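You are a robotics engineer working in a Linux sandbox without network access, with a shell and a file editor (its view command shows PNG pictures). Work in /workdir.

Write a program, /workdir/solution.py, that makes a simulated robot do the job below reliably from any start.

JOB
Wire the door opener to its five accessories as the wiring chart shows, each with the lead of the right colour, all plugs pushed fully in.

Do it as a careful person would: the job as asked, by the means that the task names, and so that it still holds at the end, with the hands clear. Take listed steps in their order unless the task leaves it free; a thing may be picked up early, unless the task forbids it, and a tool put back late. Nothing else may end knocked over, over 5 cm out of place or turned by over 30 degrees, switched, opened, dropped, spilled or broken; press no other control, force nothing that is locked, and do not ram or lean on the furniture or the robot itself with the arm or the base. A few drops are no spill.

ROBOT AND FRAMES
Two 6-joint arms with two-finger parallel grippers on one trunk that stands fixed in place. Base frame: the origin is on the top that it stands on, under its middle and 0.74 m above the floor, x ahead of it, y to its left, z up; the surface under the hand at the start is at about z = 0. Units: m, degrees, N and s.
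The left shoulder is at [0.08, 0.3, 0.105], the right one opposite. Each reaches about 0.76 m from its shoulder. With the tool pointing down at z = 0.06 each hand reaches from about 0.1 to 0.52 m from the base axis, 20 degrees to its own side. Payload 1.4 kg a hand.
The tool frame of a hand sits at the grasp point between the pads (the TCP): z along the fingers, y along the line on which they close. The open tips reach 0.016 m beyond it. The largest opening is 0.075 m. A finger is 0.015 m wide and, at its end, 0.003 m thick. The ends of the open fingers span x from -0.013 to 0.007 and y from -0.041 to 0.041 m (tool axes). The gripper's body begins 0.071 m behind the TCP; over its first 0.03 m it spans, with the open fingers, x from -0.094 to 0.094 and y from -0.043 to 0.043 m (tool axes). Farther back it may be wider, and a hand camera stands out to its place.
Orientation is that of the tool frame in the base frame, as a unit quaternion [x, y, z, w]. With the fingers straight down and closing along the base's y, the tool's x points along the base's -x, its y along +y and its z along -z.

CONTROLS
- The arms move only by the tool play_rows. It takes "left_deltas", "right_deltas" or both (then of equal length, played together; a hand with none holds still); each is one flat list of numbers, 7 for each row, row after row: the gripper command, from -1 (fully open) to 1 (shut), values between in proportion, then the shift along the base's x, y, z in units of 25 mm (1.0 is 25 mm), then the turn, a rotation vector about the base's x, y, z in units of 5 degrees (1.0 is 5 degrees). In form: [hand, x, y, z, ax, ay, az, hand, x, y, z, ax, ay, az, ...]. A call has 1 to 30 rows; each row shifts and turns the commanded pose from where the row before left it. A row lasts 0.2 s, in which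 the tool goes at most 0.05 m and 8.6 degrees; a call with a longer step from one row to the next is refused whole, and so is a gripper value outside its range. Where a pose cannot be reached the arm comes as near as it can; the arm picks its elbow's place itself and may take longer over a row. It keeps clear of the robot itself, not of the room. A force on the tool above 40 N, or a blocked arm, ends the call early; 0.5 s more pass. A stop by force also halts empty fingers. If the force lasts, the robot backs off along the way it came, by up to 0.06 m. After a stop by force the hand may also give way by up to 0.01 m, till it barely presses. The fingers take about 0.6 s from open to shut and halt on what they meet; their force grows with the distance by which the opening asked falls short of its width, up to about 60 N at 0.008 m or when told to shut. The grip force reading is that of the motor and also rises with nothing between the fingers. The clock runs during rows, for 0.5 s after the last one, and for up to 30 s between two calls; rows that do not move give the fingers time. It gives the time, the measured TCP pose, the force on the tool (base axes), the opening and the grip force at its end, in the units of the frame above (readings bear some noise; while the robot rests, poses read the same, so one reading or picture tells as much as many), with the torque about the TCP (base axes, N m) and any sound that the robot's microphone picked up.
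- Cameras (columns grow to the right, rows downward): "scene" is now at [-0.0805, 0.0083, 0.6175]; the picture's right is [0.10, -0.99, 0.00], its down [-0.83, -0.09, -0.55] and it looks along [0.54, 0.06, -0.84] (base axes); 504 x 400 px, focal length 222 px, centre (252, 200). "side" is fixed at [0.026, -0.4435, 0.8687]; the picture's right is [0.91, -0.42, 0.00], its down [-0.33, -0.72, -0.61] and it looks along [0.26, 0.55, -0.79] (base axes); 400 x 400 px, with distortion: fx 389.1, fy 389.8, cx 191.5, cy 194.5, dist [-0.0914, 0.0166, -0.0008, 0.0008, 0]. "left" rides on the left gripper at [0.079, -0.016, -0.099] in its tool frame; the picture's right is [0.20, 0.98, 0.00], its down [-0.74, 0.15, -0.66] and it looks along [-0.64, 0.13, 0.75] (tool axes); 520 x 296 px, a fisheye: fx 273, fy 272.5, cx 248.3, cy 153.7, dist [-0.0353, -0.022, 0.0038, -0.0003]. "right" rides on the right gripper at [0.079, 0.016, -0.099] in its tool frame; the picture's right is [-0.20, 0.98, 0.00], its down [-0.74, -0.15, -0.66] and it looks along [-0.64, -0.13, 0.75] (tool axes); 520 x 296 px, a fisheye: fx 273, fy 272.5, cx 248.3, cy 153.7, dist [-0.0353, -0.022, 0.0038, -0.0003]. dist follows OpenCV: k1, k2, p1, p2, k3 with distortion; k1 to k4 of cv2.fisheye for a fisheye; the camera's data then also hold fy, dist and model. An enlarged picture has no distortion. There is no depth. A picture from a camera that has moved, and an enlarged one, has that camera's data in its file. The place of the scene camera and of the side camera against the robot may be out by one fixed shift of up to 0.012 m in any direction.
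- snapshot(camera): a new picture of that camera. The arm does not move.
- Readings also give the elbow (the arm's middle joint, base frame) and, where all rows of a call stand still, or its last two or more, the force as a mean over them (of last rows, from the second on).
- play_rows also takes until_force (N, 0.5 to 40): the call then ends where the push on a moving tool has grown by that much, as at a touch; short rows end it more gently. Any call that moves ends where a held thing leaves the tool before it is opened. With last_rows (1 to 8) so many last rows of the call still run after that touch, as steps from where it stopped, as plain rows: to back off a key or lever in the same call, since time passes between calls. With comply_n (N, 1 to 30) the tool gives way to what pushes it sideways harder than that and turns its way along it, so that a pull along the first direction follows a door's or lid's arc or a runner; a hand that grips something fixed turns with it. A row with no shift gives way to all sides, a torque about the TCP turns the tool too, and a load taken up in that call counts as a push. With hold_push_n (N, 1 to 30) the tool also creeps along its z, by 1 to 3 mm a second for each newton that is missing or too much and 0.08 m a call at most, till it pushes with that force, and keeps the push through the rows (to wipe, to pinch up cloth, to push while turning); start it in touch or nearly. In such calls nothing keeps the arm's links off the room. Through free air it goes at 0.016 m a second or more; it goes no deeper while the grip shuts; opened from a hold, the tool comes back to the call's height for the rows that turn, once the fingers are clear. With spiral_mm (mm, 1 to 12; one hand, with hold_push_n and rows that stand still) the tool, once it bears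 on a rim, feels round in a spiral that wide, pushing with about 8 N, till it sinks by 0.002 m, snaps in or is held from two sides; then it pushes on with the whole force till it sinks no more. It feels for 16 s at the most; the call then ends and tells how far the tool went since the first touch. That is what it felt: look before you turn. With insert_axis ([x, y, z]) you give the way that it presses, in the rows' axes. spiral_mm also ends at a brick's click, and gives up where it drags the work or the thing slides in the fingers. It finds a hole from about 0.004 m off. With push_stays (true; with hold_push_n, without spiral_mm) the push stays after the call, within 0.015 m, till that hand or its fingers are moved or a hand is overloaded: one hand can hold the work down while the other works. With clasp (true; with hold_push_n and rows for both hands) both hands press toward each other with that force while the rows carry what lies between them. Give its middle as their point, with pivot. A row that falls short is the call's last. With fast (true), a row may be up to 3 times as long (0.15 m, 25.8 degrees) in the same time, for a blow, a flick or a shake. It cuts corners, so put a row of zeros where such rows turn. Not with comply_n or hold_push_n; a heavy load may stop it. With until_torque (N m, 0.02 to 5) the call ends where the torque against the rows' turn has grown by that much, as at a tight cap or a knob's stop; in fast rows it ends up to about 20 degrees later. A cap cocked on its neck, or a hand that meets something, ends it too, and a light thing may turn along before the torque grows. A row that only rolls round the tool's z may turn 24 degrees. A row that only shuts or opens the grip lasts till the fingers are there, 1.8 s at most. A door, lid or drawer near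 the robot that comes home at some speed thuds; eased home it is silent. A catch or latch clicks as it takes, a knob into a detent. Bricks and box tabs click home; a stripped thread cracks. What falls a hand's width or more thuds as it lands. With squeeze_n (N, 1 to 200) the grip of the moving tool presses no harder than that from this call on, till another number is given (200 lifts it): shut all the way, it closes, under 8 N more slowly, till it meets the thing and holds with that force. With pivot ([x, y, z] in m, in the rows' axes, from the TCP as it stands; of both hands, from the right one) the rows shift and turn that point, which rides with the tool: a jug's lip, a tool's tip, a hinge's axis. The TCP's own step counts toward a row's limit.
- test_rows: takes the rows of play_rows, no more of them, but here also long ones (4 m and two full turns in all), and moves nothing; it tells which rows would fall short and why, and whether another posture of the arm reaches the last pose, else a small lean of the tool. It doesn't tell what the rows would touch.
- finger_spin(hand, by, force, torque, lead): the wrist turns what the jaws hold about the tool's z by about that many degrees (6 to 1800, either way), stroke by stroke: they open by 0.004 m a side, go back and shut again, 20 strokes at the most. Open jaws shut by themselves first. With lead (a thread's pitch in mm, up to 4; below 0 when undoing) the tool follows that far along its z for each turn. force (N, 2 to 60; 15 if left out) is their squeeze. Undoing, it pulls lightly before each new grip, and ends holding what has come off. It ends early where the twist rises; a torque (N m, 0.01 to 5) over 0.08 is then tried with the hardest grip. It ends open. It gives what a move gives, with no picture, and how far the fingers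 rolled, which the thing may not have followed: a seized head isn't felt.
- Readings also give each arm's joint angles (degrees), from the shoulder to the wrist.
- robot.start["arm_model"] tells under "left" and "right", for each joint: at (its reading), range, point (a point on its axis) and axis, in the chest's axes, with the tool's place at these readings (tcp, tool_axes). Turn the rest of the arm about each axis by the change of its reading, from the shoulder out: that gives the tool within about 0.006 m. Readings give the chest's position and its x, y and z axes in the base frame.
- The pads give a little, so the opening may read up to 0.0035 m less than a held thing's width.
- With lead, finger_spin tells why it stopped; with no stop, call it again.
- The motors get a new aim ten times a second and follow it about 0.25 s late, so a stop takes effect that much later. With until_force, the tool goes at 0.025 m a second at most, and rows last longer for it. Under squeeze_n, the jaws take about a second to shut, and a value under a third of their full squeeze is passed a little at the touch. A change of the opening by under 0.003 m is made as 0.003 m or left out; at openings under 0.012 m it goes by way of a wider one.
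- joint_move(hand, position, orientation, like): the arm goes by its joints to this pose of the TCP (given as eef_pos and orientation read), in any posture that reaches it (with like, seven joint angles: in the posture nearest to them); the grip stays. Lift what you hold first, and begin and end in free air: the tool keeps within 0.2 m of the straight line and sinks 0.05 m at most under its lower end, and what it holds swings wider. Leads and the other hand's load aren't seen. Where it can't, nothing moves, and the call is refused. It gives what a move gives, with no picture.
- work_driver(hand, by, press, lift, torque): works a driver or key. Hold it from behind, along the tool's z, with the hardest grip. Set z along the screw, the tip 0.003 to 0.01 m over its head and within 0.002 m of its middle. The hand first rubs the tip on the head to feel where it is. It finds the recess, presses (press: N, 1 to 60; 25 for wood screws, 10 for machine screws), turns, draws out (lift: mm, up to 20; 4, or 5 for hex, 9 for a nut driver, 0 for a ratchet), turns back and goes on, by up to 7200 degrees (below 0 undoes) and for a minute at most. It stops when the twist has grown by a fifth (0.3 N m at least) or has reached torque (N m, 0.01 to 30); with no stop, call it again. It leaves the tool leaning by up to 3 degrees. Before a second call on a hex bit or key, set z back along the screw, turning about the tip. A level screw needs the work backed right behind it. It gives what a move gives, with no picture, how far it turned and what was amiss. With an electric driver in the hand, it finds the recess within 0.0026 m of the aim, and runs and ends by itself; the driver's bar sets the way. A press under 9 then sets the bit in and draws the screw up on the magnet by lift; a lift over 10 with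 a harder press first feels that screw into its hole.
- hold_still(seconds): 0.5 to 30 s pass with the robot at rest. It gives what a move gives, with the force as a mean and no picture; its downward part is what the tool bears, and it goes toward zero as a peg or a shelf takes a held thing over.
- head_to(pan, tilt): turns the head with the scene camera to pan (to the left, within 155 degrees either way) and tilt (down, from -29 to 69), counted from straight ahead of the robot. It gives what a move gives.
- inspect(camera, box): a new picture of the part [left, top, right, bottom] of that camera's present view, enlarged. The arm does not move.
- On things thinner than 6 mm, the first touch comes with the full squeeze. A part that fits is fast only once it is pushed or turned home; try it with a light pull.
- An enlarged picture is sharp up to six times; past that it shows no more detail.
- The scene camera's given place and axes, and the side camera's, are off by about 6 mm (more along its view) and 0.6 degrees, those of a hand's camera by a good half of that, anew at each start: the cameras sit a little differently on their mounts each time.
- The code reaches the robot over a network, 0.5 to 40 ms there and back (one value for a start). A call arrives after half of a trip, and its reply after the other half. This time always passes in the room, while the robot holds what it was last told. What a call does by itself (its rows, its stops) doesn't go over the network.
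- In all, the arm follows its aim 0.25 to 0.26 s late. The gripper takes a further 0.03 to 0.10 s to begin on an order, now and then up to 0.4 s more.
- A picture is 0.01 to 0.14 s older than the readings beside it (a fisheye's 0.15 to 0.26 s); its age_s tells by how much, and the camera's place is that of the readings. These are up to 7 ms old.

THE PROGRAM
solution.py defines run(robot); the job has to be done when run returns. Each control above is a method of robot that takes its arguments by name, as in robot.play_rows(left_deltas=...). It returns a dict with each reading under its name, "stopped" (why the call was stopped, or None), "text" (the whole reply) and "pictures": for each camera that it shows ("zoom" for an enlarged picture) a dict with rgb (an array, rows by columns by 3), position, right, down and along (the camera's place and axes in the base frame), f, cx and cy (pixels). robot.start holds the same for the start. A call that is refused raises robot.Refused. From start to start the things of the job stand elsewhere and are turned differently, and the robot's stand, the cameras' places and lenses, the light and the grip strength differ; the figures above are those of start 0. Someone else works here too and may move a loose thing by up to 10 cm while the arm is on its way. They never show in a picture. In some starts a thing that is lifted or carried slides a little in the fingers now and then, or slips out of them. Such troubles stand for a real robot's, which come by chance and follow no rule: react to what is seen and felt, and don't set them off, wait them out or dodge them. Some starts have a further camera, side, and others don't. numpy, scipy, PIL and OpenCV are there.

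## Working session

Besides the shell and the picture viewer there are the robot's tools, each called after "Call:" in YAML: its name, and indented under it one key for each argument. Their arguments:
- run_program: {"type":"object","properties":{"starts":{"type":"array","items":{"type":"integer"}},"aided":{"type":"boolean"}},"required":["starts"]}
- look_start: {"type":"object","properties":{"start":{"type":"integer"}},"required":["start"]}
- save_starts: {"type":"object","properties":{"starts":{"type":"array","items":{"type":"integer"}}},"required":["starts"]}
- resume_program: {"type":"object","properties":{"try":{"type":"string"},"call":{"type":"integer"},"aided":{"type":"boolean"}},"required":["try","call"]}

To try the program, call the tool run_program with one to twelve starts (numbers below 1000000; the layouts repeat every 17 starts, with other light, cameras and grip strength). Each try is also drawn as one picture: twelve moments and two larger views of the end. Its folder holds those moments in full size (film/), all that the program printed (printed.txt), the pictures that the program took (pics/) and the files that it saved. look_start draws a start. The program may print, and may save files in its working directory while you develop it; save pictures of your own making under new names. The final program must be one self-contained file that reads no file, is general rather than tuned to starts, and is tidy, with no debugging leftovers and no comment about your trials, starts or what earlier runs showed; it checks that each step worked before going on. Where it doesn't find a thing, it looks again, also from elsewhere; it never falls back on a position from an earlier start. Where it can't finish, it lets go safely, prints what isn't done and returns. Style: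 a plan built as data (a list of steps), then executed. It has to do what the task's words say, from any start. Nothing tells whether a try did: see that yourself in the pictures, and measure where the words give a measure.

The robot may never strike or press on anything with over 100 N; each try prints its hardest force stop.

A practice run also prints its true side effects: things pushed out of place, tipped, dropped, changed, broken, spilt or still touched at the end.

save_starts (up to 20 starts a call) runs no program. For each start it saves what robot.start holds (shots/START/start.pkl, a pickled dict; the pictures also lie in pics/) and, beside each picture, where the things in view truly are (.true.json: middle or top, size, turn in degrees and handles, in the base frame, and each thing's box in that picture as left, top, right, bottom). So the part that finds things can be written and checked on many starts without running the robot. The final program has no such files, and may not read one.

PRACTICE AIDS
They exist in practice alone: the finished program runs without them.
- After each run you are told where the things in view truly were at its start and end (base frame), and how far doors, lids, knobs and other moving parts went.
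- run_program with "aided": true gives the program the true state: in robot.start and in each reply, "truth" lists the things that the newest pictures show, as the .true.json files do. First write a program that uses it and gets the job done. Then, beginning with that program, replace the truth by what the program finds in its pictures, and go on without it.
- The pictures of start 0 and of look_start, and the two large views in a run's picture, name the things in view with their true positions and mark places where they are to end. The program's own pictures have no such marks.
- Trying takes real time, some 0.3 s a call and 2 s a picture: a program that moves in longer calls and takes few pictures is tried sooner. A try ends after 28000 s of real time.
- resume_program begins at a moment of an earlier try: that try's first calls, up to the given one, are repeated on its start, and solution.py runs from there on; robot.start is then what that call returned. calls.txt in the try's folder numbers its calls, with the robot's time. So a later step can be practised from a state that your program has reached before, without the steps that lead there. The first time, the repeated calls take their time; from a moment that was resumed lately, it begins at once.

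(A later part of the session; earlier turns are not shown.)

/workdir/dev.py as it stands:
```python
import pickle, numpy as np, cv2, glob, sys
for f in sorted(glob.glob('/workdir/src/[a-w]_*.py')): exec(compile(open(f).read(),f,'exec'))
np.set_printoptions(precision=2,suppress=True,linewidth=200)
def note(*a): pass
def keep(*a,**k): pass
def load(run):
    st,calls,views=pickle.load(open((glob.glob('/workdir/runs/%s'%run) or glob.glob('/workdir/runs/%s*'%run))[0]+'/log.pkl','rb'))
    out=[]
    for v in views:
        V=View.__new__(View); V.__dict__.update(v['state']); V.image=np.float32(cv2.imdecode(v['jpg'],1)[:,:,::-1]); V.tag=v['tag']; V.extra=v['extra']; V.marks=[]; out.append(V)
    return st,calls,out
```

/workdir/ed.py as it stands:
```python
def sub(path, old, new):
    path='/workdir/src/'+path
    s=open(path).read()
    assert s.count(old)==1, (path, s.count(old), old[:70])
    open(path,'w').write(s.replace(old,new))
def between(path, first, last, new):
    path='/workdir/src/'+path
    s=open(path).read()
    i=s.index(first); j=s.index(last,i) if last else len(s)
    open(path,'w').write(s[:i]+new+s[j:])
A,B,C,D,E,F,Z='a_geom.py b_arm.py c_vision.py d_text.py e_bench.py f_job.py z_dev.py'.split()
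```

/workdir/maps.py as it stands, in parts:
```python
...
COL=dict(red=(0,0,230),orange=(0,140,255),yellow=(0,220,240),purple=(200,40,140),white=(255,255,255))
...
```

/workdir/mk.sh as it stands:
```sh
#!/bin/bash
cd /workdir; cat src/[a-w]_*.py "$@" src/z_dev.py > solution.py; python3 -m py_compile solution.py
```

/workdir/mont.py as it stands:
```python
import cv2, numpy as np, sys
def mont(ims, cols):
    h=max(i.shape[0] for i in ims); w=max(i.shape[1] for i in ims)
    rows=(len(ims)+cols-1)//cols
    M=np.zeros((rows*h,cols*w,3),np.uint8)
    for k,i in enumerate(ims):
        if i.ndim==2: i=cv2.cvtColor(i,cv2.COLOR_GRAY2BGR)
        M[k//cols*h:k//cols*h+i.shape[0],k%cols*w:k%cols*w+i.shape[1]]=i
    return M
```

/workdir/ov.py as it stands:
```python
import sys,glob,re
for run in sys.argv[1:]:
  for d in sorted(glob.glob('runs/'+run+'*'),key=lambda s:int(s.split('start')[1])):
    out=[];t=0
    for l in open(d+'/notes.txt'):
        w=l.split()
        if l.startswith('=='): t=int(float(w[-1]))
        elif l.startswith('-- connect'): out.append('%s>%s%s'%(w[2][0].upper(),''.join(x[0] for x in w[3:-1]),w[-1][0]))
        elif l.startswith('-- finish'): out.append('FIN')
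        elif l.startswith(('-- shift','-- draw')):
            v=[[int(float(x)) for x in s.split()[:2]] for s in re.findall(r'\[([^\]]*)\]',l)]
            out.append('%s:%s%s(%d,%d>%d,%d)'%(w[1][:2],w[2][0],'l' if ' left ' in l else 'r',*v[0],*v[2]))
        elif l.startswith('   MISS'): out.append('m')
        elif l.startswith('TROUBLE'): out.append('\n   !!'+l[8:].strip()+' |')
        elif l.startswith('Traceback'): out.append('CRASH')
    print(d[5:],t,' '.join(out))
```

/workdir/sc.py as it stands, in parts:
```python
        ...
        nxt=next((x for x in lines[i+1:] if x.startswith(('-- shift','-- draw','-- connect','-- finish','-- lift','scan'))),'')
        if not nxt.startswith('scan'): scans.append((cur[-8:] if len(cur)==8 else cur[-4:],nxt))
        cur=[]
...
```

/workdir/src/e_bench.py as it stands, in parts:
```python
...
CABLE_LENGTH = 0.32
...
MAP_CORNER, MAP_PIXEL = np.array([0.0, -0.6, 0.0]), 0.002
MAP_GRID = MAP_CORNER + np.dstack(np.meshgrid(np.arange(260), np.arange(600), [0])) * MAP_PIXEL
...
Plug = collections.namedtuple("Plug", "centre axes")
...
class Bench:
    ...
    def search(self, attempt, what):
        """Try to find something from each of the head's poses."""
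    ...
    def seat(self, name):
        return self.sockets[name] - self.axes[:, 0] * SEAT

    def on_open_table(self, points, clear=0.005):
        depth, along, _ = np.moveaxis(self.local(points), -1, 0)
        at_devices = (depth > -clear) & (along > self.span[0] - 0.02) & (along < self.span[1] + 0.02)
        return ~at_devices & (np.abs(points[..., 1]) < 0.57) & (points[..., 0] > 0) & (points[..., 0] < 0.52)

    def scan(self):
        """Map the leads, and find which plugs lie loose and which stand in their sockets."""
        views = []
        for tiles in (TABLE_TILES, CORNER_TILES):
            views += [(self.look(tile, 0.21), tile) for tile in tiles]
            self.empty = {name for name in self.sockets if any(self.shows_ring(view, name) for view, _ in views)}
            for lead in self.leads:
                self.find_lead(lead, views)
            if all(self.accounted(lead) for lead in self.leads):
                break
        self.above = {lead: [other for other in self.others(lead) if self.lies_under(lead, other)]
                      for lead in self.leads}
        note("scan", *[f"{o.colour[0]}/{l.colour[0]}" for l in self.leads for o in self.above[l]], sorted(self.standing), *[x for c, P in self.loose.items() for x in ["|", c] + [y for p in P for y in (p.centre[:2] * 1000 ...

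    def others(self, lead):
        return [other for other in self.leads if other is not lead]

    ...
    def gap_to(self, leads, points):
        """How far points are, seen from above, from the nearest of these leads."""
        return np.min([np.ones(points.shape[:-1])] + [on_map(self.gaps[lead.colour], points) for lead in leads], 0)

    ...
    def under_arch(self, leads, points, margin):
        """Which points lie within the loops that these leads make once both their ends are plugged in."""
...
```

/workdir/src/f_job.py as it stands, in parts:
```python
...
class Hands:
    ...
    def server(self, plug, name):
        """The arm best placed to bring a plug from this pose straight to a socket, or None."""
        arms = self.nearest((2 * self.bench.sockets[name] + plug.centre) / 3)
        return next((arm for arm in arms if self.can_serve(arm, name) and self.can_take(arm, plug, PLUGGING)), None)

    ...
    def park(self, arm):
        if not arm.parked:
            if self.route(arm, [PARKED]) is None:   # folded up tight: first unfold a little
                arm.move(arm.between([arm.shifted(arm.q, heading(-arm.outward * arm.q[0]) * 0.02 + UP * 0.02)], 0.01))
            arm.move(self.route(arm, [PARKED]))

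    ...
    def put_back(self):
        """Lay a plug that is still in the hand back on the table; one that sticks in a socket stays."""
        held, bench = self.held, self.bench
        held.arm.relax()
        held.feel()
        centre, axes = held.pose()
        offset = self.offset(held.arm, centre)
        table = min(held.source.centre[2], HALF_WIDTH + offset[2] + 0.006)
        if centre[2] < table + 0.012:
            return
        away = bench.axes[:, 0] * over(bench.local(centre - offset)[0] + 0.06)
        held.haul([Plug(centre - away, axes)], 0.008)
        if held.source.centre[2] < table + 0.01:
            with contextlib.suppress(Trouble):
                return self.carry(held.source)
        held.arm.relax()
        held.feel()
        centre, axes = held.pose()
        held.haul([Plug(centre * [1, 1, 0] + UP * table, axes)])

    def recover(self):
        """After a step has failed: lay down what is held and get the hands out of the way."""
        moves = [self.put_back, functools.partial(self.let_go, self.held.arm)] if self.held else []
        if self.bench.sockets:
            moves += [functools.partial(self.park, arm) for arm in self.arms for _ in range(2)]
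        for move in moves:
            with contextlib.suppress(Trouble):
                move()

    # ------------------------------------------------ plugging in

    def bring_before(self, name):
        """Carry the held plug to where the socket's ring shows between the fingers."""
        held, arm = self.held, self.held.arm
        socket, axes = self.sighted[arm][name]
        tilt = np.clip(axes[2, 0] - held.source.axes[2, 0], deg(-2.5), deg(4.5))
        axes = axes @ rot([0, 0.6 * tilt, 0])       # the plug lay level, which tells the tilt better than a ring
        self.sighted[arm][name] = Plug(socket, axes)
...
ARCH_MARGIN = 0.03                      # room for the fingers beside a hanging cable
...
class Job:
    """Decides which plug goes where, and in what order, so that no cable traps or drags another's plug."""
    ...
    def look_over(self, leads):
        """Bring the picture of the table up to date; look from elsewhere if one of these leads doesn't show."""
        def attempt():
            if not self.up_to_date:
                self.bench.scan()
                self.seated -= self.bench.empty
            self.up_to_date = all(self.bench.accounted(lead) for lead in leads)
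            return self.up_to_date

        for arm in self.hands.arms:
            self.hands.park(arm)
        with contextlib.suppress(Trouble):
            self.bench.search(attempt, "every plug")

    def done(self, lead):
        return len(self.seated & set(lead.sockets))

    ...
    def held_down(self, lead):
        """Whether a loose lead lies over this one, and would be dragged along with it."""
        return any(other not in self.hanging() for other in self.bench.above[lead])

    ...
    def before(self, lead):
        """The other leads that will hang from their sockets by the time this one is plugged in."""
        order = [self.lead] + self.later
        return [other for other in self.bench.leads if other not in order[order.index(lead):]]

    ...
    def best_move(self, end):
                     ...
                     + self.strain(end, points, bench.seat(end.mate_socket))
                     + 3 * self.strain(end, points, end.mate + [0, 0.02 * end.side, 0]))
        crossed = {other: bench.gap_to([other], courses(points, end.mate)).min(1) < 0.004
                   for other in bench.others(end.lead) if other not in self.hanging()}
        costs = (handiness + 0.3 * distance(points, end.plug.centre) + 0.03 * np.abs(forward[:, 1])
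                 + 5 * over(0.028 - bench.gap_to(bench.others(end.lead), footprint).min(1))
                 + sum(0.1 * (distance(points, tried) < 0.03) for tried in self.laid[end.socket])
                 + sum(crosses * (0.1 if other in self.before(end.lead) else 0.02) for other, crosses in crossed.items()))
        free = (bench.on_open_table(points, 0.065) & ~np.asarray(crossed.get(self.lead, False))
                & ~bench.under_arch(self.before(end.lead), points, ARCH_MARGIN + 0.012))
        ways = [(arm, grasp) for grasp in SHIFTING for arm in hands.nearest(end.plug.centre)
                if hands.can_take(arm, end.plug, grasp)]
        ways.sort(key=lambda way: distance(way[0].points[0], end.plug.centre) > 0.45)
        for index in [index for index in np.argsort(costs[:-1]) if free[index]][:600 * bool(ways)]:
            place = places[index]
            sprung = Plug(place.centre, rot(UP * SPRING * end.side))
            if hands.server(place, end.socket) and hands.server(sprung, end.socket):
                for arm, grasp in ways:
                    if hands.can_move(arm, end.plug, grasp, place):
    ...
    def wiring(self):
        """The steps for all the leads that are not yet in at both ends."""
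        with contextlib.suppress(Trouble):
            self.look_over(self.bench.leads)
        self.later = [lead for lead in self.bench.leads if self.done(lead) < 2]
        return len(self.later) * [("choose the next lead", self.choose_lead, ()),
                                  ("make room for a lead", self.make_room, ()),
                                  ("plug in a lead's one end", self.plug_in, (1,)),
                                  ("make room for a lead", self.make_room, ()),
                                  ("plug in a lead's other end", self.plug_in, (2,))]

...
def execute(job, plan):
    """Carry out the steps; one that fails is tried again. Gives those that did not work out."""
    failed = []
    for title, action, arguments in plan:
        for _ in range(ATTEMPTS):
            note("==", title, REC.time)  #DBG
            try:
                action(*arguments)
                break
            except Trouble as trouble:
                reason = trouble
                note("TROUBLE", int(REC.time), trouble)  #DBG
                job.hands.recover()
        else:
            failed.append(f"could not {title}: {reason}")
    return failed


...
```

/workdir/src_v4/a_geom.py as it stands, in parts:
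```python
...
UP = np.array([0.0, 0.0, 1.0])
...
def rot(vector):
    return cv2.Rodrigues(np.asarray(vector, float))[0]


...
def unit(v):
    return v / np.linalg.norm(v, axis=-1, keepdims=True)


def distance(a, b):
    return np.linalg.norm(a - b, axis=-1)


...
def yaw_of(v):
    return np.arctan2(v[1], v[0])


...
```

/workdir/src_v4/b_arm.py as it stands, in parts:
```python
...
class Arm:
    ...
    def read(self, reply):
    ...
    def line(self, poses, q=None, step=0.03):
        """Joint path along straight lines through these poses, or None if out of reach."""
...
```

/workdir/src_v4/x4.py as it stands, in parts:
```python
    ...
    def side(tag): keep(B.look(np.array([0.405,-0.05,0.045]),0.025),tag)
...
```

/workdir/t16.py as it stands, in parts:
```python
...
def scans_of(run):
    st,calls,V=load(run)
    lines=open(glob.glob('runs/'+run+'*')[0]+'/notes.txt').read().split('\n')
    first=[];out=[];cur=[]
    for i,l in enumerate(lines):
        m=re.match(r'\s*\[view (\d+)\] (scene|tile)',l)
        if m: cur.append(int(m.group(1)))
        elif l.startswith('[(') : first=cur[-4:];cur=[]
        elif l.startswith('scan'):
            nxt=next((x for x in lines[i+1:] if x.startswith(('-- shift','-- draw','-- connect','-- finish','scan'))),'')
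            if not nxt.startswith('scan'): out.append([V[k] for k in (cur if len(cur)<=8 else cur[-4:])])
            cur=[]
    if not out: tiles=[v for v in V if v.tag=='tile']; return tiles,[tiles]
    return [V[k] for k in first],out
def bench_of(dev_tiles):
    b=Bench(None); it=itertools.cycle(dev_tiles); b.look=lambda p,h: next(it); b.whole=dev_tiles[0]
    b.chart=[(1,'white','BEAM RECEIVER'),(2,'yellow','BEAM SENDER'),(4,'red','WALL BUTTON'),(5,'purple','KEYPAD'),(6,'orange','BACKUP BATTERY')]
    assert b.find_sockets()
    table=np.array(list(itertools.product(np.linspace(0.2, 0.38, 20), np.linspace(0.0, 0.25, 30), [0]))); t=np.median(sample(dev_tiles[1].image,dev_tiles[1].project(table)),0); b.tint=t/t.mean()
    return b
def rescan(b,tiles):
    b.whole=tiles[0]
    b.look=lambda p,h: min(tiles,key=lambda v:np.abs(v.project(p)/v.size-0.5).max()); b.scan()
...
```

```bash
cd /workdir && python3 - <<'EOF'
from ed import *
sub(F,'''        for arm in self.hands.arms:
            self.hands.park(arm)
        with contextlib.suppress(Trouble):
            self.bench.search(attempt, "every plug")
''','''        self.hands.withdraw()
        with contextlib.suppress(Trouble):
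            self.bench.search(attempt, "every plug")
''')
sub(F,'''        with contextlib.suppress(Trouble):
            self.look_over(self.bench.leads)
''','''        self.look_over(self.bench.leads)
''')
between(F,'    def recover(self)','    # ------------------------------------------------ plugging in','''    def withdraw(self):
        """Lay down whatever is still held, and get the hands out of the way, as far as that can be done."""
        moves = [self.put_back, functools.partial(self.let_go, self.held.arm)] if self.held else []
        if self.bench.sockets:
            moves += [functools.partial(self.park, arm) for arm in self.arms for _ in range(2)]
        for move in moves:
            with contextlib.suppress(Trouble):
                move()

''')
s=open('src/f_job.py').read().replace('hands.recover()','hands.withdraw()'); open('src/f_job.py','w').write(s)
EOF
./mk.sh; cat > t12.py <<'EOF'
from t16 import *
import dev,time,json
from maps import COL
class R:
    def test_rows(self,**k): return {"text":""}
class REC: time=0
dev.REC=REC
ims=[]
S=520
def px(p): return (int((0.5-p[1])*S),int((0.46-p[0])*S))
def curve(p,q):
    t=np.linspace(0,1,90)[:,None]; a,b=p.centre-p.axes[:,0]*0.024,q.centre-q.axes[:,0]*0.024
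    for k in np.arange(0.02,0.3,0.005):
        B=(1-t)**3*a+3*t*(1-t)**2*(a-p.axes[:,0]*k)+3*t*t*(1-t)*(b-q.axes[:,0]*k)+t**3*b
        if np.linalg.norm(np.diff(B,axis=0),axis=1).sum()>0.30: break
    return np.vstack([np.linspace(p.centre+p.axes[:,0]*0.014,a,10),B,np.linspace(b,q.centre+q.axes[:,0]*0.014,10)])
def cross(c,d): return distance(c[:,None,:2],d[:,:2]).min()<0.003
for arg in sys.argv[1:]:
    s,_,idx=arg.partition(':')
    run=s if '_' in s else '01[45]_start%s'%s
    d,scans=scans_of(run); b=bench_of(d); rescan(b,scans[int(idx or 0)])
    r=R(); r.start=load(run)[0]; job=Job(r); job.bench=job.hands.bench=b
    if not idx: b.standing=set()
    b.empty=set(); job.seated=set(b.standing)
    im=np.full((int(0.42*S),S,3),110,np.uint8)
    for y in (0.3,-0.3,0): cv2.circle(im,px((0.08*(y!=0),y)),int(0.04*S),(60,60,60),-1)
    P={l:list(b.loose[l.colour])+[Plug(b.seat(n),b.axes) for n in l.sockets if n in b.standing] for l in b.leads}
    if any(len(p)!=2 for p in P.values()): print(s,'MISSING'); continue
    for l in b.leads:
        for n in l.sockets: cv2.circle(im,px(b.sockets[n]),4,COL[l.colour],-1)
        cv2.polylines(im,[np.int32([px(q) for q in curve(*P[l])])],False,COL[l.colour],1,cv2.LINE_AA)
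        for p in P[l]: cv2.line(im,px(p.centre-p.axes[:,0]*0.012),px(p.centre+p.axes[:,0]*0.012),COL[l.colour],6)
    log=[f"{o.colour[0]}/{l.colour[0]}" for l in b.leads for o in b.above[l]]+['|']
    def scan():
        for l in b.leads:
            b.loose[l.colour]=sorted([p for p in P[l] if p.centre[2]<0.03],key=lambda p:-p.centre[1])
            m=np.ones(MAP_GRID.shape[:2],np.uint8); cv2.polylines(m,[np.int32((curve(*P[l])-MAP_CORNER)[:,:2]/MAP_PIXEL)],False,0,2)
            b.gaps[l.colour]=cv2.distanceTransform(m,cv2.DIST_L2,5)*MAP_PIXEL
    b.scan=scan; job.hands.withdraw=lambda: None
    def put(colour,plug,new,lifted=True):
        l=[l for l in b.leads if l.colour==colour][0]; i=int(np.argmin([distance(p.centre,plug.centre) for p in P[l]]))
        if job.held_down(l): log.append('UNDER!')
        P[l][i]=new
        m=P[l][1-i]; d=distance(m.centre,new.centre)
        if d>0.25 and m.centre[2]<0.03: log.append('DRAG%d'%(d*1000))
        for o in b.others(l):
            if not cross(curve(*P[l]),curve(*P[o])):
                b.above[l]=[x for x in b.above[l] if x is not o]; b.above[o]=[x for x in b.above[o] if x is not l]
            elif o not in b.above[l] and l not in b.above[o]: b.above[o].append(l)
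    class H:
        def check_unhooked(self): pass
    cur={}
    def take(arm,colour,plug,grasp): cur.update(arm=arm,colour=colour,plug=plug,grasp=grasp); job.hands.held=H()
    def lay_down(place):
        colour,plug,grasp=cur['colour'],cur['plug'],cur['grasp']
        put(colour,plug,place); log.append('(%s %s %d)'%(colour[0],cur['arm'].side[0],np.degrees(grasp.lean+grasp.turn)))
        cv2.arrowedLine(im,px(plug.centre),px(place.centre),COL[colour],2,cv2.LINE_AA,0,0.1); cv2.line(im,px(place.centre),px(place.centre+place.axes[:,0]*0.025),(0,0,0),2)
    def connect(end):
        if not job.hands.server(end.plug,end.socket): return False
        put(end.lead.colour,end.plug,Plug(b.seat(end.socket),b.axes)); job.seated.add(end.socket); b.standing.add(end.socket); job.up_to_date=False
        log.append(end.lead.colour[0].upper()+'LR'[end.side<0].lower()); return True
    real_draw=job.draw
    def draw(end): cur['end']=end; return real_draw(end)
    def draw_by_cable(arm,spot,grasp,way):
        end=cur['end']; log.append('[draw %s %d]'%(end.lead.colour[0],np.linalg.norm(way)*1000))
        back=unit(spot.centre+way-end.plug.centre); put(end.lead.colour,end.plug,Plug(spot.centre+way-back*distance(spot.centre,end.plug.centre),rot(UP*yaw_of(-back))))
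        cv2.arrowedLine(im,px(spot.centre),px(spot.centre+way),(255,255,0),1,cv2.LINE_AA,0,0.1)
    job.hands.take=take; job.hands.lift=lambda:None; job.hands.lay_down=lay_down; job.connect=connect; job.draw=draw; job.hands.draw_by_cable=draw_by_cable
    job.up_to_date=True
    t0=time.time(); f=execute(job,job.wiring())
    print(arg,' '.join(log),f,'%.0fs'%(time.time()-t0),flush=True)
    cv2.putText(im,arg+' '+''.join(dict.fromkeys(x[0] for x in log if len(x)==2)),(3,16),0,0.55,(0,255,0),2); ims.append(im)
cv2.imwrite('v/a.png',mont(ims,3))
EOF
time python3 t12.py 0 1 2 3 4 5 6 7 8 9 10 12 14 024_start9:16 024_start7:25
```

```text
0 y/p r/o | (y l 29) Wr Wl Yr Yl DRAG614 (p r 29) Rr Rl [draw p 60] DRAG563 (p r 29) Pl (o r 29) Pr Or Ol [] 13s
1 p/y | Wr Wl (p r 29) UNDER! Rr UNDER! Rl (o r 29) Or Ol Pl Pr Yr Yl [] 3s
2 y/w r/p | Yl Yr [draw w 60] (w l 29) Wl Wr [draw r 60] Rl (p r 29) (p r 29) (r r 14) Rr (o r 29) Pl Pr Or Ol [] 4s
3 y/p | (w l 29) Wl Wr Yr Yl (p r 29) Rr Rl Or Ol [draw p 59] Pl Pr [] 2s
4 y/p | (w l 29) Yr Yl Rr Rl (o r 3) Or Ol [draw p 110] DRAG257 (p l 29) Pl Pr DRAG263 (w l 29) Wl Wr [] 7s
5 r/y p/y y/p r/p | (w l 29) (w l 14) Wl Wr Rl Rr UNDER! (p r 29) UNDER! Pl Pr [draw y 60] Yr Yl Or (o r 14) Ol [] 3s
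6 p/y | Rl Rr (p l 29) (p l 29) (p r 29) Pl Pr Yr Yl (w l 14) Wl Wr Or (o r 14) Ol [] 8s
7 y/w | (p r 29) Rr Rl Or Ol (p r 29) Pl Pr Yl Yr Wr (w l 29) Wl [] 3s
8 y/p | (y l 29) (p l 29) (w l 29) (w l 14) Wl Wr Rl (r r 29) Rr (p r 29) Pl Pr Yr Yl Or Ol [] 4s
9 r/p | (y l 29) (w l 29) Wl Wr Rl Rr (p r 29) Pl Pr Yr Yl Or Ol [] 3s
10 | Rr Rl (p l 29) [draw p 60] (p l 29) DRAG263 (p l 29) Pl Pr (y l 29) (w l 29) (w l 29) Wr Wl Yr Yl Or (o r 3) Ol [] 15s
12 | (y l 29) (w l 3) Wl Wr (p r 29) Rr Rl Pl Pr Yr Yl (o r 14) Or Ol [] 3s
14 y/p r/o | (y l 29) (w l 29) (w l 29) Wl Wr Yr (p l 29) Yl (p r 29) [draw r 60] UNDER! UNDER! (r r 14) UNDER! Rr UNDER! Rl [draw o 85] Ol Or Pl Pr [] 5s
024_start9:16 w/y p/r | Yl Or Ol [] 0s
024_start7:25 y/w y/p p/o | Yr Yl (r r 29) Rr Rl [] 1s
real	2m15.500s
user	2m12.579s
sys	0m2.640s
```

View /workdir/v/a.png

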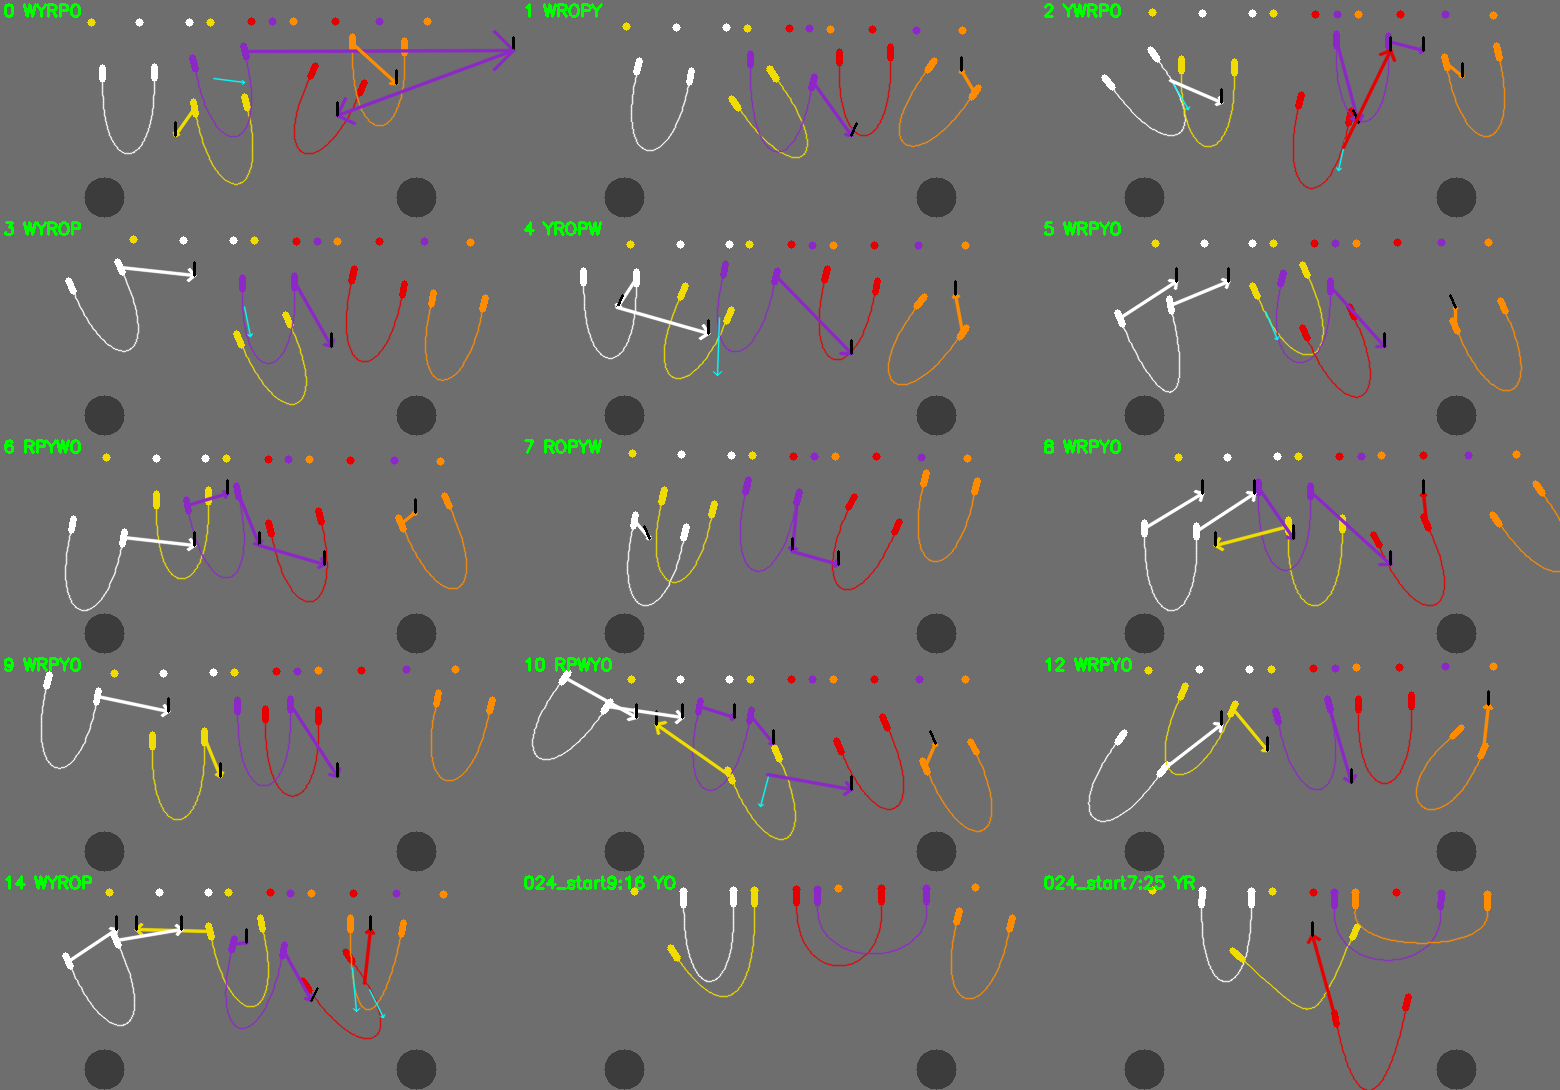

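```bash
cd /workdir && python3 - <<'EOF'
from ed import *
sub(F,'''        free = (bench.on_open_table(points, 0.065) & ~np.asarray(crossed.get(self.lead, False))
                & ~bench.under_arch(self.before(end.lead), points, ARCH_MARGIN + 0.012))
''','''        free = (bench.on_open_table(points, 0.065) & (distance(points, end.mate) < CABLE_LENGTH - 0.04)
                & ~bench.under_arch(self.before(end.lead), points, ARCH_MARGIN + 0.012))
        if self.lead in crossed:    # nothing is laid on the lead whose turn it is
            free &= ~crossed[self.lead] & (bench.gap_to([self.lead], footprint).min(1) > 0.015)
''')
EOF
./mk.sh; time python3 t12.py 0 1 4 10 14
```

```text
0 y/p r/o | (y l 29) Wr Wl Yr Yl Rr Rl Or Ol [draw p 60] [draw p 85] (p l 29) Pl Pr [] 18s
1 p/y | Wr Wl (p r 29) Rr Rl (o r 29) Or Ol (p l 29) Pl Pr Yr Yl [] 4s
4 y/p | (w l 29) Yr Yl Rr Rl (o r 3) Or Ol [draw p 110] DRAG257 (p l 29) Pl Pr DRAG263 (w l 29) Wl Wr [] 6s
10 | Rr Rl (p l 29) [draw p 60] (p l 29) DRAG263 (p l 29) Pl Pr (y l 29) (w l 29) (w l 29) Wr Wl Yr Yl Or (o r 3) Ol [] 16s
14 y/p r/o | (y l 29) (w l 29) (w l 29) Wl Wr Yr (p l 29) Yl (p r 29) [draw r 60] (r r 14) Rr Rl [draw o 85] Ol Or (p r 29) Pl Pr [] 6s
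real	1m12.313s
user	1m11.428s
sys	0m0.614s
```

Call:
run_program:
  starts: [8,0,11,13]
  aided: true

```text
start 8: the program ran to its end; ended at 1281 s after 1546 calls; force stops 2, the hardest at 40 N; side effects: none; picture: runs/025_start8/film.png
truly, at the start (base frame, m): yellow lead middle [0.189, -0.023, 0.004]; yellow plug middle [0.286, -0.073, 0.008], turned -88.0 degrees; yellow plug middle [0.282, 0.029, 0.008], turned -92.0 degrees; white lead middle [0.181, 0.259, 0.003]; white plug middle [0.273, 0.204, 0.008], turned -94.0 degrees; white plug middle [0.279, 0.303, 0.008], turned -94.0 degrees; red lead middle [0.181, -0.218, 0.003]; red plug middle [0.254, -0.139, 0.008], turned -71.0 degrees; red plug middle [0.288, -0.234, 0.008], turned -71.0 degrees; purple lead middle [0.257, 0.045, 0.003]; purple plug middle [0.356, 0.086, 0.008], turned -95.0 degrees; purple plug middle [0.347, -0.014, 0.008], turned -95.0 degrees; orange lead middle [0.243, -0.462, 0.003]; orange plug middle [0.292, -0.366, 0.008], turned -55.0 degrees; orange plug middle [0.35, -0.448, 0.008], turned -55.0 degrees; wiring chart middle [0.641, -0.111, 0.168], turned -95.0 degrees
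truly, at the end (base frame, m): yellow lead middle [0.325, 0.122, 0.035]; yellow plug middle [0.4, 0.01, 0.045], turned -89.0 degrees; yellow plug middle [0.401, 0.24, 0.045], turned -90.0 degrees; white lead middle [0.315, 0.117, 0.03]; white plug middle [0.401, 0.05, 0.045], turned -90.0 degrees; white plug middle [0.4, 0.145, 0.044], turned -91.0 degrees; red lead middle [0.313, -0.15, 0.024]; red plug middle [0.401, -0.07, 0.045], turned -90.0 degrees; red plug middle [0.401, -0.23, 0.045], turned -90.0 degrees; purple lead middle [0.319, -0.212, 0.029]; purple plug middle [0.401, -0.11, 0.045], turned -89.0 degrees; purple plug middle [0.4, -0.315, 0.045], turned -90.0 degrees; orange lead middle [0.334, -0.277, 0.035]; orange plug middle [0.401, -0.15, 0.045], turned -90.0 degrees; orange plug middle [0.4, -0.405, 0.044], turned -91.0 degrees

start 0: the program ran to its end; ended at 765 s after 1107 calls; force stops 0; side effects: none; picture: runs/025_start0/film.png
truly, at the start (base frame, m): yellow lead middle [0.161, 0.079, 0.003]; yellow plug middle [0.261, 0.04, 0.008], turned -83.0 degrees; yellow plug middle [0.25, 0.139, 0.008], turned -83.0 degrees; white lead middle [0.222, 0.265, 0.003]; white plug middle [0.319, 0.217, 0.008], turned -89.0 degrees; white plug middle [0.316, 0.317, 0.008], turned -89.0 degrees; red lead middle [0.215, -0.102, 0.003]; red plug middle [0.321, -0.087, 0.008], turned -110.0 degrees; red plug middle [0.287, -0.181, 0.008], turned -110.0 degrees; purple lead middle [0.254, 0.071, 0.003]; purple plug middle [0.336, 0.142, 0.008], turned -77.0 degrees; purple plug middle [0.358, 0.044, 0.008], turned -77.0 degrees; orange lead middle [0.275, -0.207, 0.003]; orange plug middle [0.373, -0.163, 0.008], turned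 -94.0 degrees; orange plug middle [0.366, -0.263, 0.008], turned -94.0 degrees; wiring chart middle [0.66, 0.119, 0.168], turned -85.0 degrees
truly, at the end (base frame, m): yellow lead middle [0.326, 0.225, 0.029]; yellow plug middle [0.401, 0.11, 0.045], turned -90.0 degrees; yellow plug middle [0.401, 0.34, 0.045], turned -90.0 degrees; white lead middle [0.308, 0.198, 0.026]; white plug middle [0.401, 0.15, 0.045], turned -90.0 degrees; white plug middle [0.401, 0.245, 0.045], turned -90.0 degrees; red lead middle [0.312, -0.051, 0.025]; red plug middle [0.4, 0.029, 0.045], turned -88.0 degrees; red plug middle [0.401, -0.13, 0.045], turned -90.0 degrees; purple lead middle [0.319, -0.111, 0.031]; purple plug middle [0.401, -0.01, 0.045], turned -90.0 degrees; purple plug middle [0.401, -0.215, 0.045], turned -90.0 degrees; orange lead middle [0.334, -0.178, 0.034]; orange plug middle [0.401, -0.05, 0.045], turned -90.0 degrees; orange plug middle [0.401, -0.305, 0.045], turned -91.0 degrees

start 11: the program ran to its end; ended at 733 s after 756 calls; force stops 4, the hardest at 44 N; side effects: none; picture: runs/025_start11/film.png
truly, at the start (base frame, m): yellow lead middle [0.175, 0.165, 0.004]; yellow plug middle [0.251, 0.088, 0.008], turned -107.0 degrees; yellow plug middle [0.281, 0.184, 0.008], turned -109.0 degrees; white lead middle [0.263, 0.198, 0.003]; white plug middle [0.37, 0.183, 0.008], turned -70.0 degrees; white plug middle [0.336, 0.277, 0.008], turned -70.0 degrees; red lead middle [0.241, -0.106, 0.003]; red plug middle [0.349, -0.095, 0.008], turned -112.0 degrees; red plug middle [0.311, -0.188, 0.008], turned -112.0 degrees; purple lead middle [0.217, 0.01, 0.003]; purple plug middle [0.318, 0.049, 0.008],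 turned -96.0 degrees; purple plug middle [0.306, -0.05, 0.008], turned -96.0 degrees; orange lead middle [0.214, -0.331, 0.003]; orange plug middle [0.315, -0.294, 0.008], turned -98.0 degrees; orange plug middle [0.302, -0.393, 0.008], turned -98.0 degrees; wiring chart middle [0.645, -0.006, 0.168], turned -96.0 degrees
truly, at the end (base frame, m): yellow lead middle [0.324, 0.176, 0.032]; yellow plug middle [0.4, 0.061, 0.045], turned -93.0 degrees; yellow plug middle [0.401, 0.29, 0.045], turned -90.0 degrees; white lead middle [0.308, 0.148, 0.026]; white plug middle [0.4, 0.1, 0.045], turned -91.0 degrees; white plug middle [0.401, 0.195, 0.045], turned -90.0 degrees; red lead middle [0.313, -0.1, 0.025]; red plug middle [0.401, -0.02, 0.045], turned -89.0 degrees; red plug middle [0.4, -0.18, 0.045], turned -91.0 degrees; purple lead middle [0.318, -0.164, 0.03]; purple plug middle [0.4, -0.061, 0.045], turned -88.0 degrees; purple plug middle [0.4, -0.265, 0.046], turned -90.0 degrees; orange lead middle [0.333, -0.227, 0.037]; orange plug middle [0.401, -0.1, 0.045], turned -90.0 degrees; orange plug middle [0.401, -0.355, 0.045], turned -91.0 degrees

start 13: the program ran to its end; ended at 1007 s after 1140 calls; force stops 2, the hardest at 40 N; side effects: none; picture: runs/025_start13/film.png
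truly, at the start (base frame, m): yellow lead middle [0.253, 0.069, 0.003]; yellow plug middle [0.335, 0.0, 0.008], turned -102.0 degrees; yellow plug middle [0.357, 0.098, 0.008], turned -102.0 degrees; white lead middle [0.165, 0.271, 0.003]; white plug middle [0.272, 0.254, 0.008], turned -71.0 degrees; white plug middle [0.239, 0.349, 0.008], turned -71.0 degrees; red lead middle [0.26, -0.168, 0.003]; red plug middle [0.343, -0.099, 0.008], turned -78.0 degrees; red plug middle [0.364, -0.197, 0.008], turned -78.0 degrees; purple lead middle [0.247, 0.001, 0.004]; purple plug middle [0.341, 0.052, 0.008], turned -89.0 degrees; purple plug middle [0.342, -0.048, 0.008], turned -89.0 degrees; orange lead middle [0.245, -0.322, 0.003]; orange plug middle [0.322, -0.248, 0.008], turned -74.0 degrees; orange plug middle [0.35, -0.344, 0.008], turned -74.0 degrees; wiring chart middle [0.659, 0.078, 0.168], turned -85.0 degrees
truly, at the end (base frame, m): yellow lead middle [0.324, 0.175, 0.03]; yellow plug middle [0.4, 0.06, 0.044], turned -91.0 degrees; yellow plug middle [0.4, 0.29, 0.044], turned -90.0 degrees; white lead middle [0.308, 0.147, 0.021]; white plug middle [0.4, 0.1, 0.044], turned -90.0 degrees; white plug middle [0.4, 0.195, 0.044], turned -90.0 degrees; red lead middle [0.313, -0.099, 0.024]; red plug middle [0.401, -0.02, 0.045], turned -90.0 degrees; red plug middle [0.401, -0.18, 0.045], turned -90.0 degrees; purple lead middle [0.319, -0.16, 0.029]; purple plug middle [0.4, -0.06, 0.044], turned -90.0 degrees; purple plug middle [0.4, -0.265, 0.044], turned -90.0 degrees; orange lead middle [0.335, -0.227, 0.033]; orange plug middle [0.401, -0.1, 0.045], turned -90.0 degrees; orange plug middle [0.4, -0.355, 0.045], turned -91.0 degrees
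```

```bash
cd /workdir && python3 ov.py 025; sed -i 's/cur\[-8:\] if len(cur)==8 else cur\[-4:\]/cur[-8:] if len(cur)==8 else cur[-6:]/' sc.py; sed -i 's/(cur if len(cur)<=8 else cur\[-4:\])/(cur if len(cur)<=8 else cur[-6:])/' t16.py; python3 sc.py 025_start8 0 35; grep -n "STOP" runs/025_*/notes.txt | grep -v blocked | cut -c1-250
```

```text
025_start0 672 sh:yl(252,125>200,150) W>p1l W>BRl Y>p2l sh:yl(214,188>350,287) Y>BSl R>WBr R>p4r O>BBr O>p6r dr:pl(339,128>257,110) sh:pl(314,31>225,-125) P>p5l sh:pr(246,-139>250,-162) P>Kr
025_start8 1225 sh:yl(286,22>250,162) sh:pl(360,80>237,25) 
   !!83 the left arm could not make its move | sh:yl(229,132>212,137) 
   !!113 the yellow plug is not where it was seen | sh:yl(231,129>287,175) sh:pl(291,83>275,0) sh:wl(275,199>350,87) W>BRl W>p1l R>p4r 
   !!346 the right arm could not make its move | R>p4r 
   !!365 the right arm could not make its move | dr:rr(259,-147>218,-163) R>p4r R>WBr sh:pr(336,-9>212,-187) P>p5r 
   !!561 something keeps the hand from the purple plug | P>p5r 
   !!590 something keeps the hand from the purple plug | dr:pr(300,-18>187,-14) P>p5r 
   !!650 something keeps the hand from the purple plug | P>p5r 
   !!679 something keeps the hand from the purple plug | P>p5r 
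   !!705 something keeps the hand from the purple plug | dr:pr(323,-49>210,-46) P>p5r 
   !!762 something keeps the hand from the purple plug | P>p5r P>Kr dr:yr(289,-111>258,-79) Y>p2l dr:yr(287,155>224,48) sh:yl(238,36>262,200) dr:yr(317,152>223,57) Y>BSl 
   !!1102 something keeps the hand from the yellow plug | Y>BSl O>BBr m O>p6r
025_start11 677 sh:pr(312,-59>250,-200) R>WBr R>p4r P>p5r P>Kr Y>p2l Y>BSl FIN dr:wl(344,270>284,247) W>p1l W>BRl FIN O>BBr O>p6r
025_start13 866 sh:wl(278,252>350,150) sh:wl(249,342>350,237) 
   !!67 the left arm could not make its move | sh:wl(248,342>325,262) 
   !!83 the left arm could not make its move | dr:wl(249,342>223,307) W>BRl 
   !!129 the left arm could not make its move | W>BRl 
   !!149 the left arm could not make its move | W>BRl 
   !!166 the left arm could not make its move | dr:wl(232,288>207,251) W>BRl 
   !!209 the left arm could not make its move | W>BRl 
   !!229 the left arm could not make its move | W>BRl W>p1l sh:pr(349,-51>212,-100) R>WBr R>p4r O>BBr O>p6r P>p5r sh:pr(206,-126>237,-175) P>Kr dr:yl(369,93>227,102) dr:yl(257,92>212,90) Y>p2l sh:yl(213,148>287,237) Y>BSl FIN
34
runs/025_start11/notes.txt:402:STOP left stopped in row 4 (left hand): the force on the tool passed its limit at 40 N (the readings are from after the stop); the commanded pose is now the measured one [386.0 290.2  64.5] [ 1.8 -0.8  3.9] False
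runs/025_start11/notes.txt:410:STOP left stopped in row 7 (left hand): the force on the tool passed its limit at 42 N (the readings are from after the stop); the commanded pose is now the measured one [386.1 290.4  64.0] [0.2 0.1 3.1] False
runs/025_start11/notes.txt:585:STOP left stopped in row 8 (left hand): the force on the tool passed its limit at 40 N (the readings are from after the stop); the commanded pose is now the measured one [386.3 189.9  64.8] [ 0.5 -2.5  1.0] False
runs/025_start11/notes.txt:587:STOP left stopped in row 8 (left hand): the force on the tool passed its limit at 44 N (the readings are from after the stop); the commanded pose is now the measured one [386.4 191.4  64.8] [-1.0 -1.1  0.3] False
runs/025_start13/notes.txt:926:STOP left stopped in row 8 (left hand): the force on the tool passed its limit at 40 N (the readings are from after the stop); the commanded pose is now the measured one [386.2 291.0  51.5] [ 0.9 -0.1 -2.5] False
runs/025_start13/notes.txt:930:STOP left stopped in row 8 (left hand): the force on the tool passed its limit at 40 N (the readings are from after the stop); the commanded pose is now the measured one [385.9 288.8  50.1] [-2.1  1.3 -1.3] False
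runs/025_start8/notes.txt:81:STOP left stopped in row 4 (left hand): the force on the tool passed its limit at 40 N (the readings are from after the stop); the commanded pose is now the measured one [223.2  37.0  19.3] [ 0.4  0.4 -0.4] False
runs/025_start8/notes.txt:315:STOP right None [ 226.5 -156.0   28.5] [0.2 0.3 3.0] True
runs/025_start8/notes.txt:338:STOP right None [ 231.9 -154.2   32.1] [ 0.4 -1.9  3.5] True
runs/025_start8/notes.txt:1165:STOP right stopped in row 1 (right hand): the force on the tool passed its limit at 40 N (the readings are from after the stop); the commanded pose is now the measured one [ 340.6 -453.0   21.0] [ 0.2 -1.4  0.8] False
```

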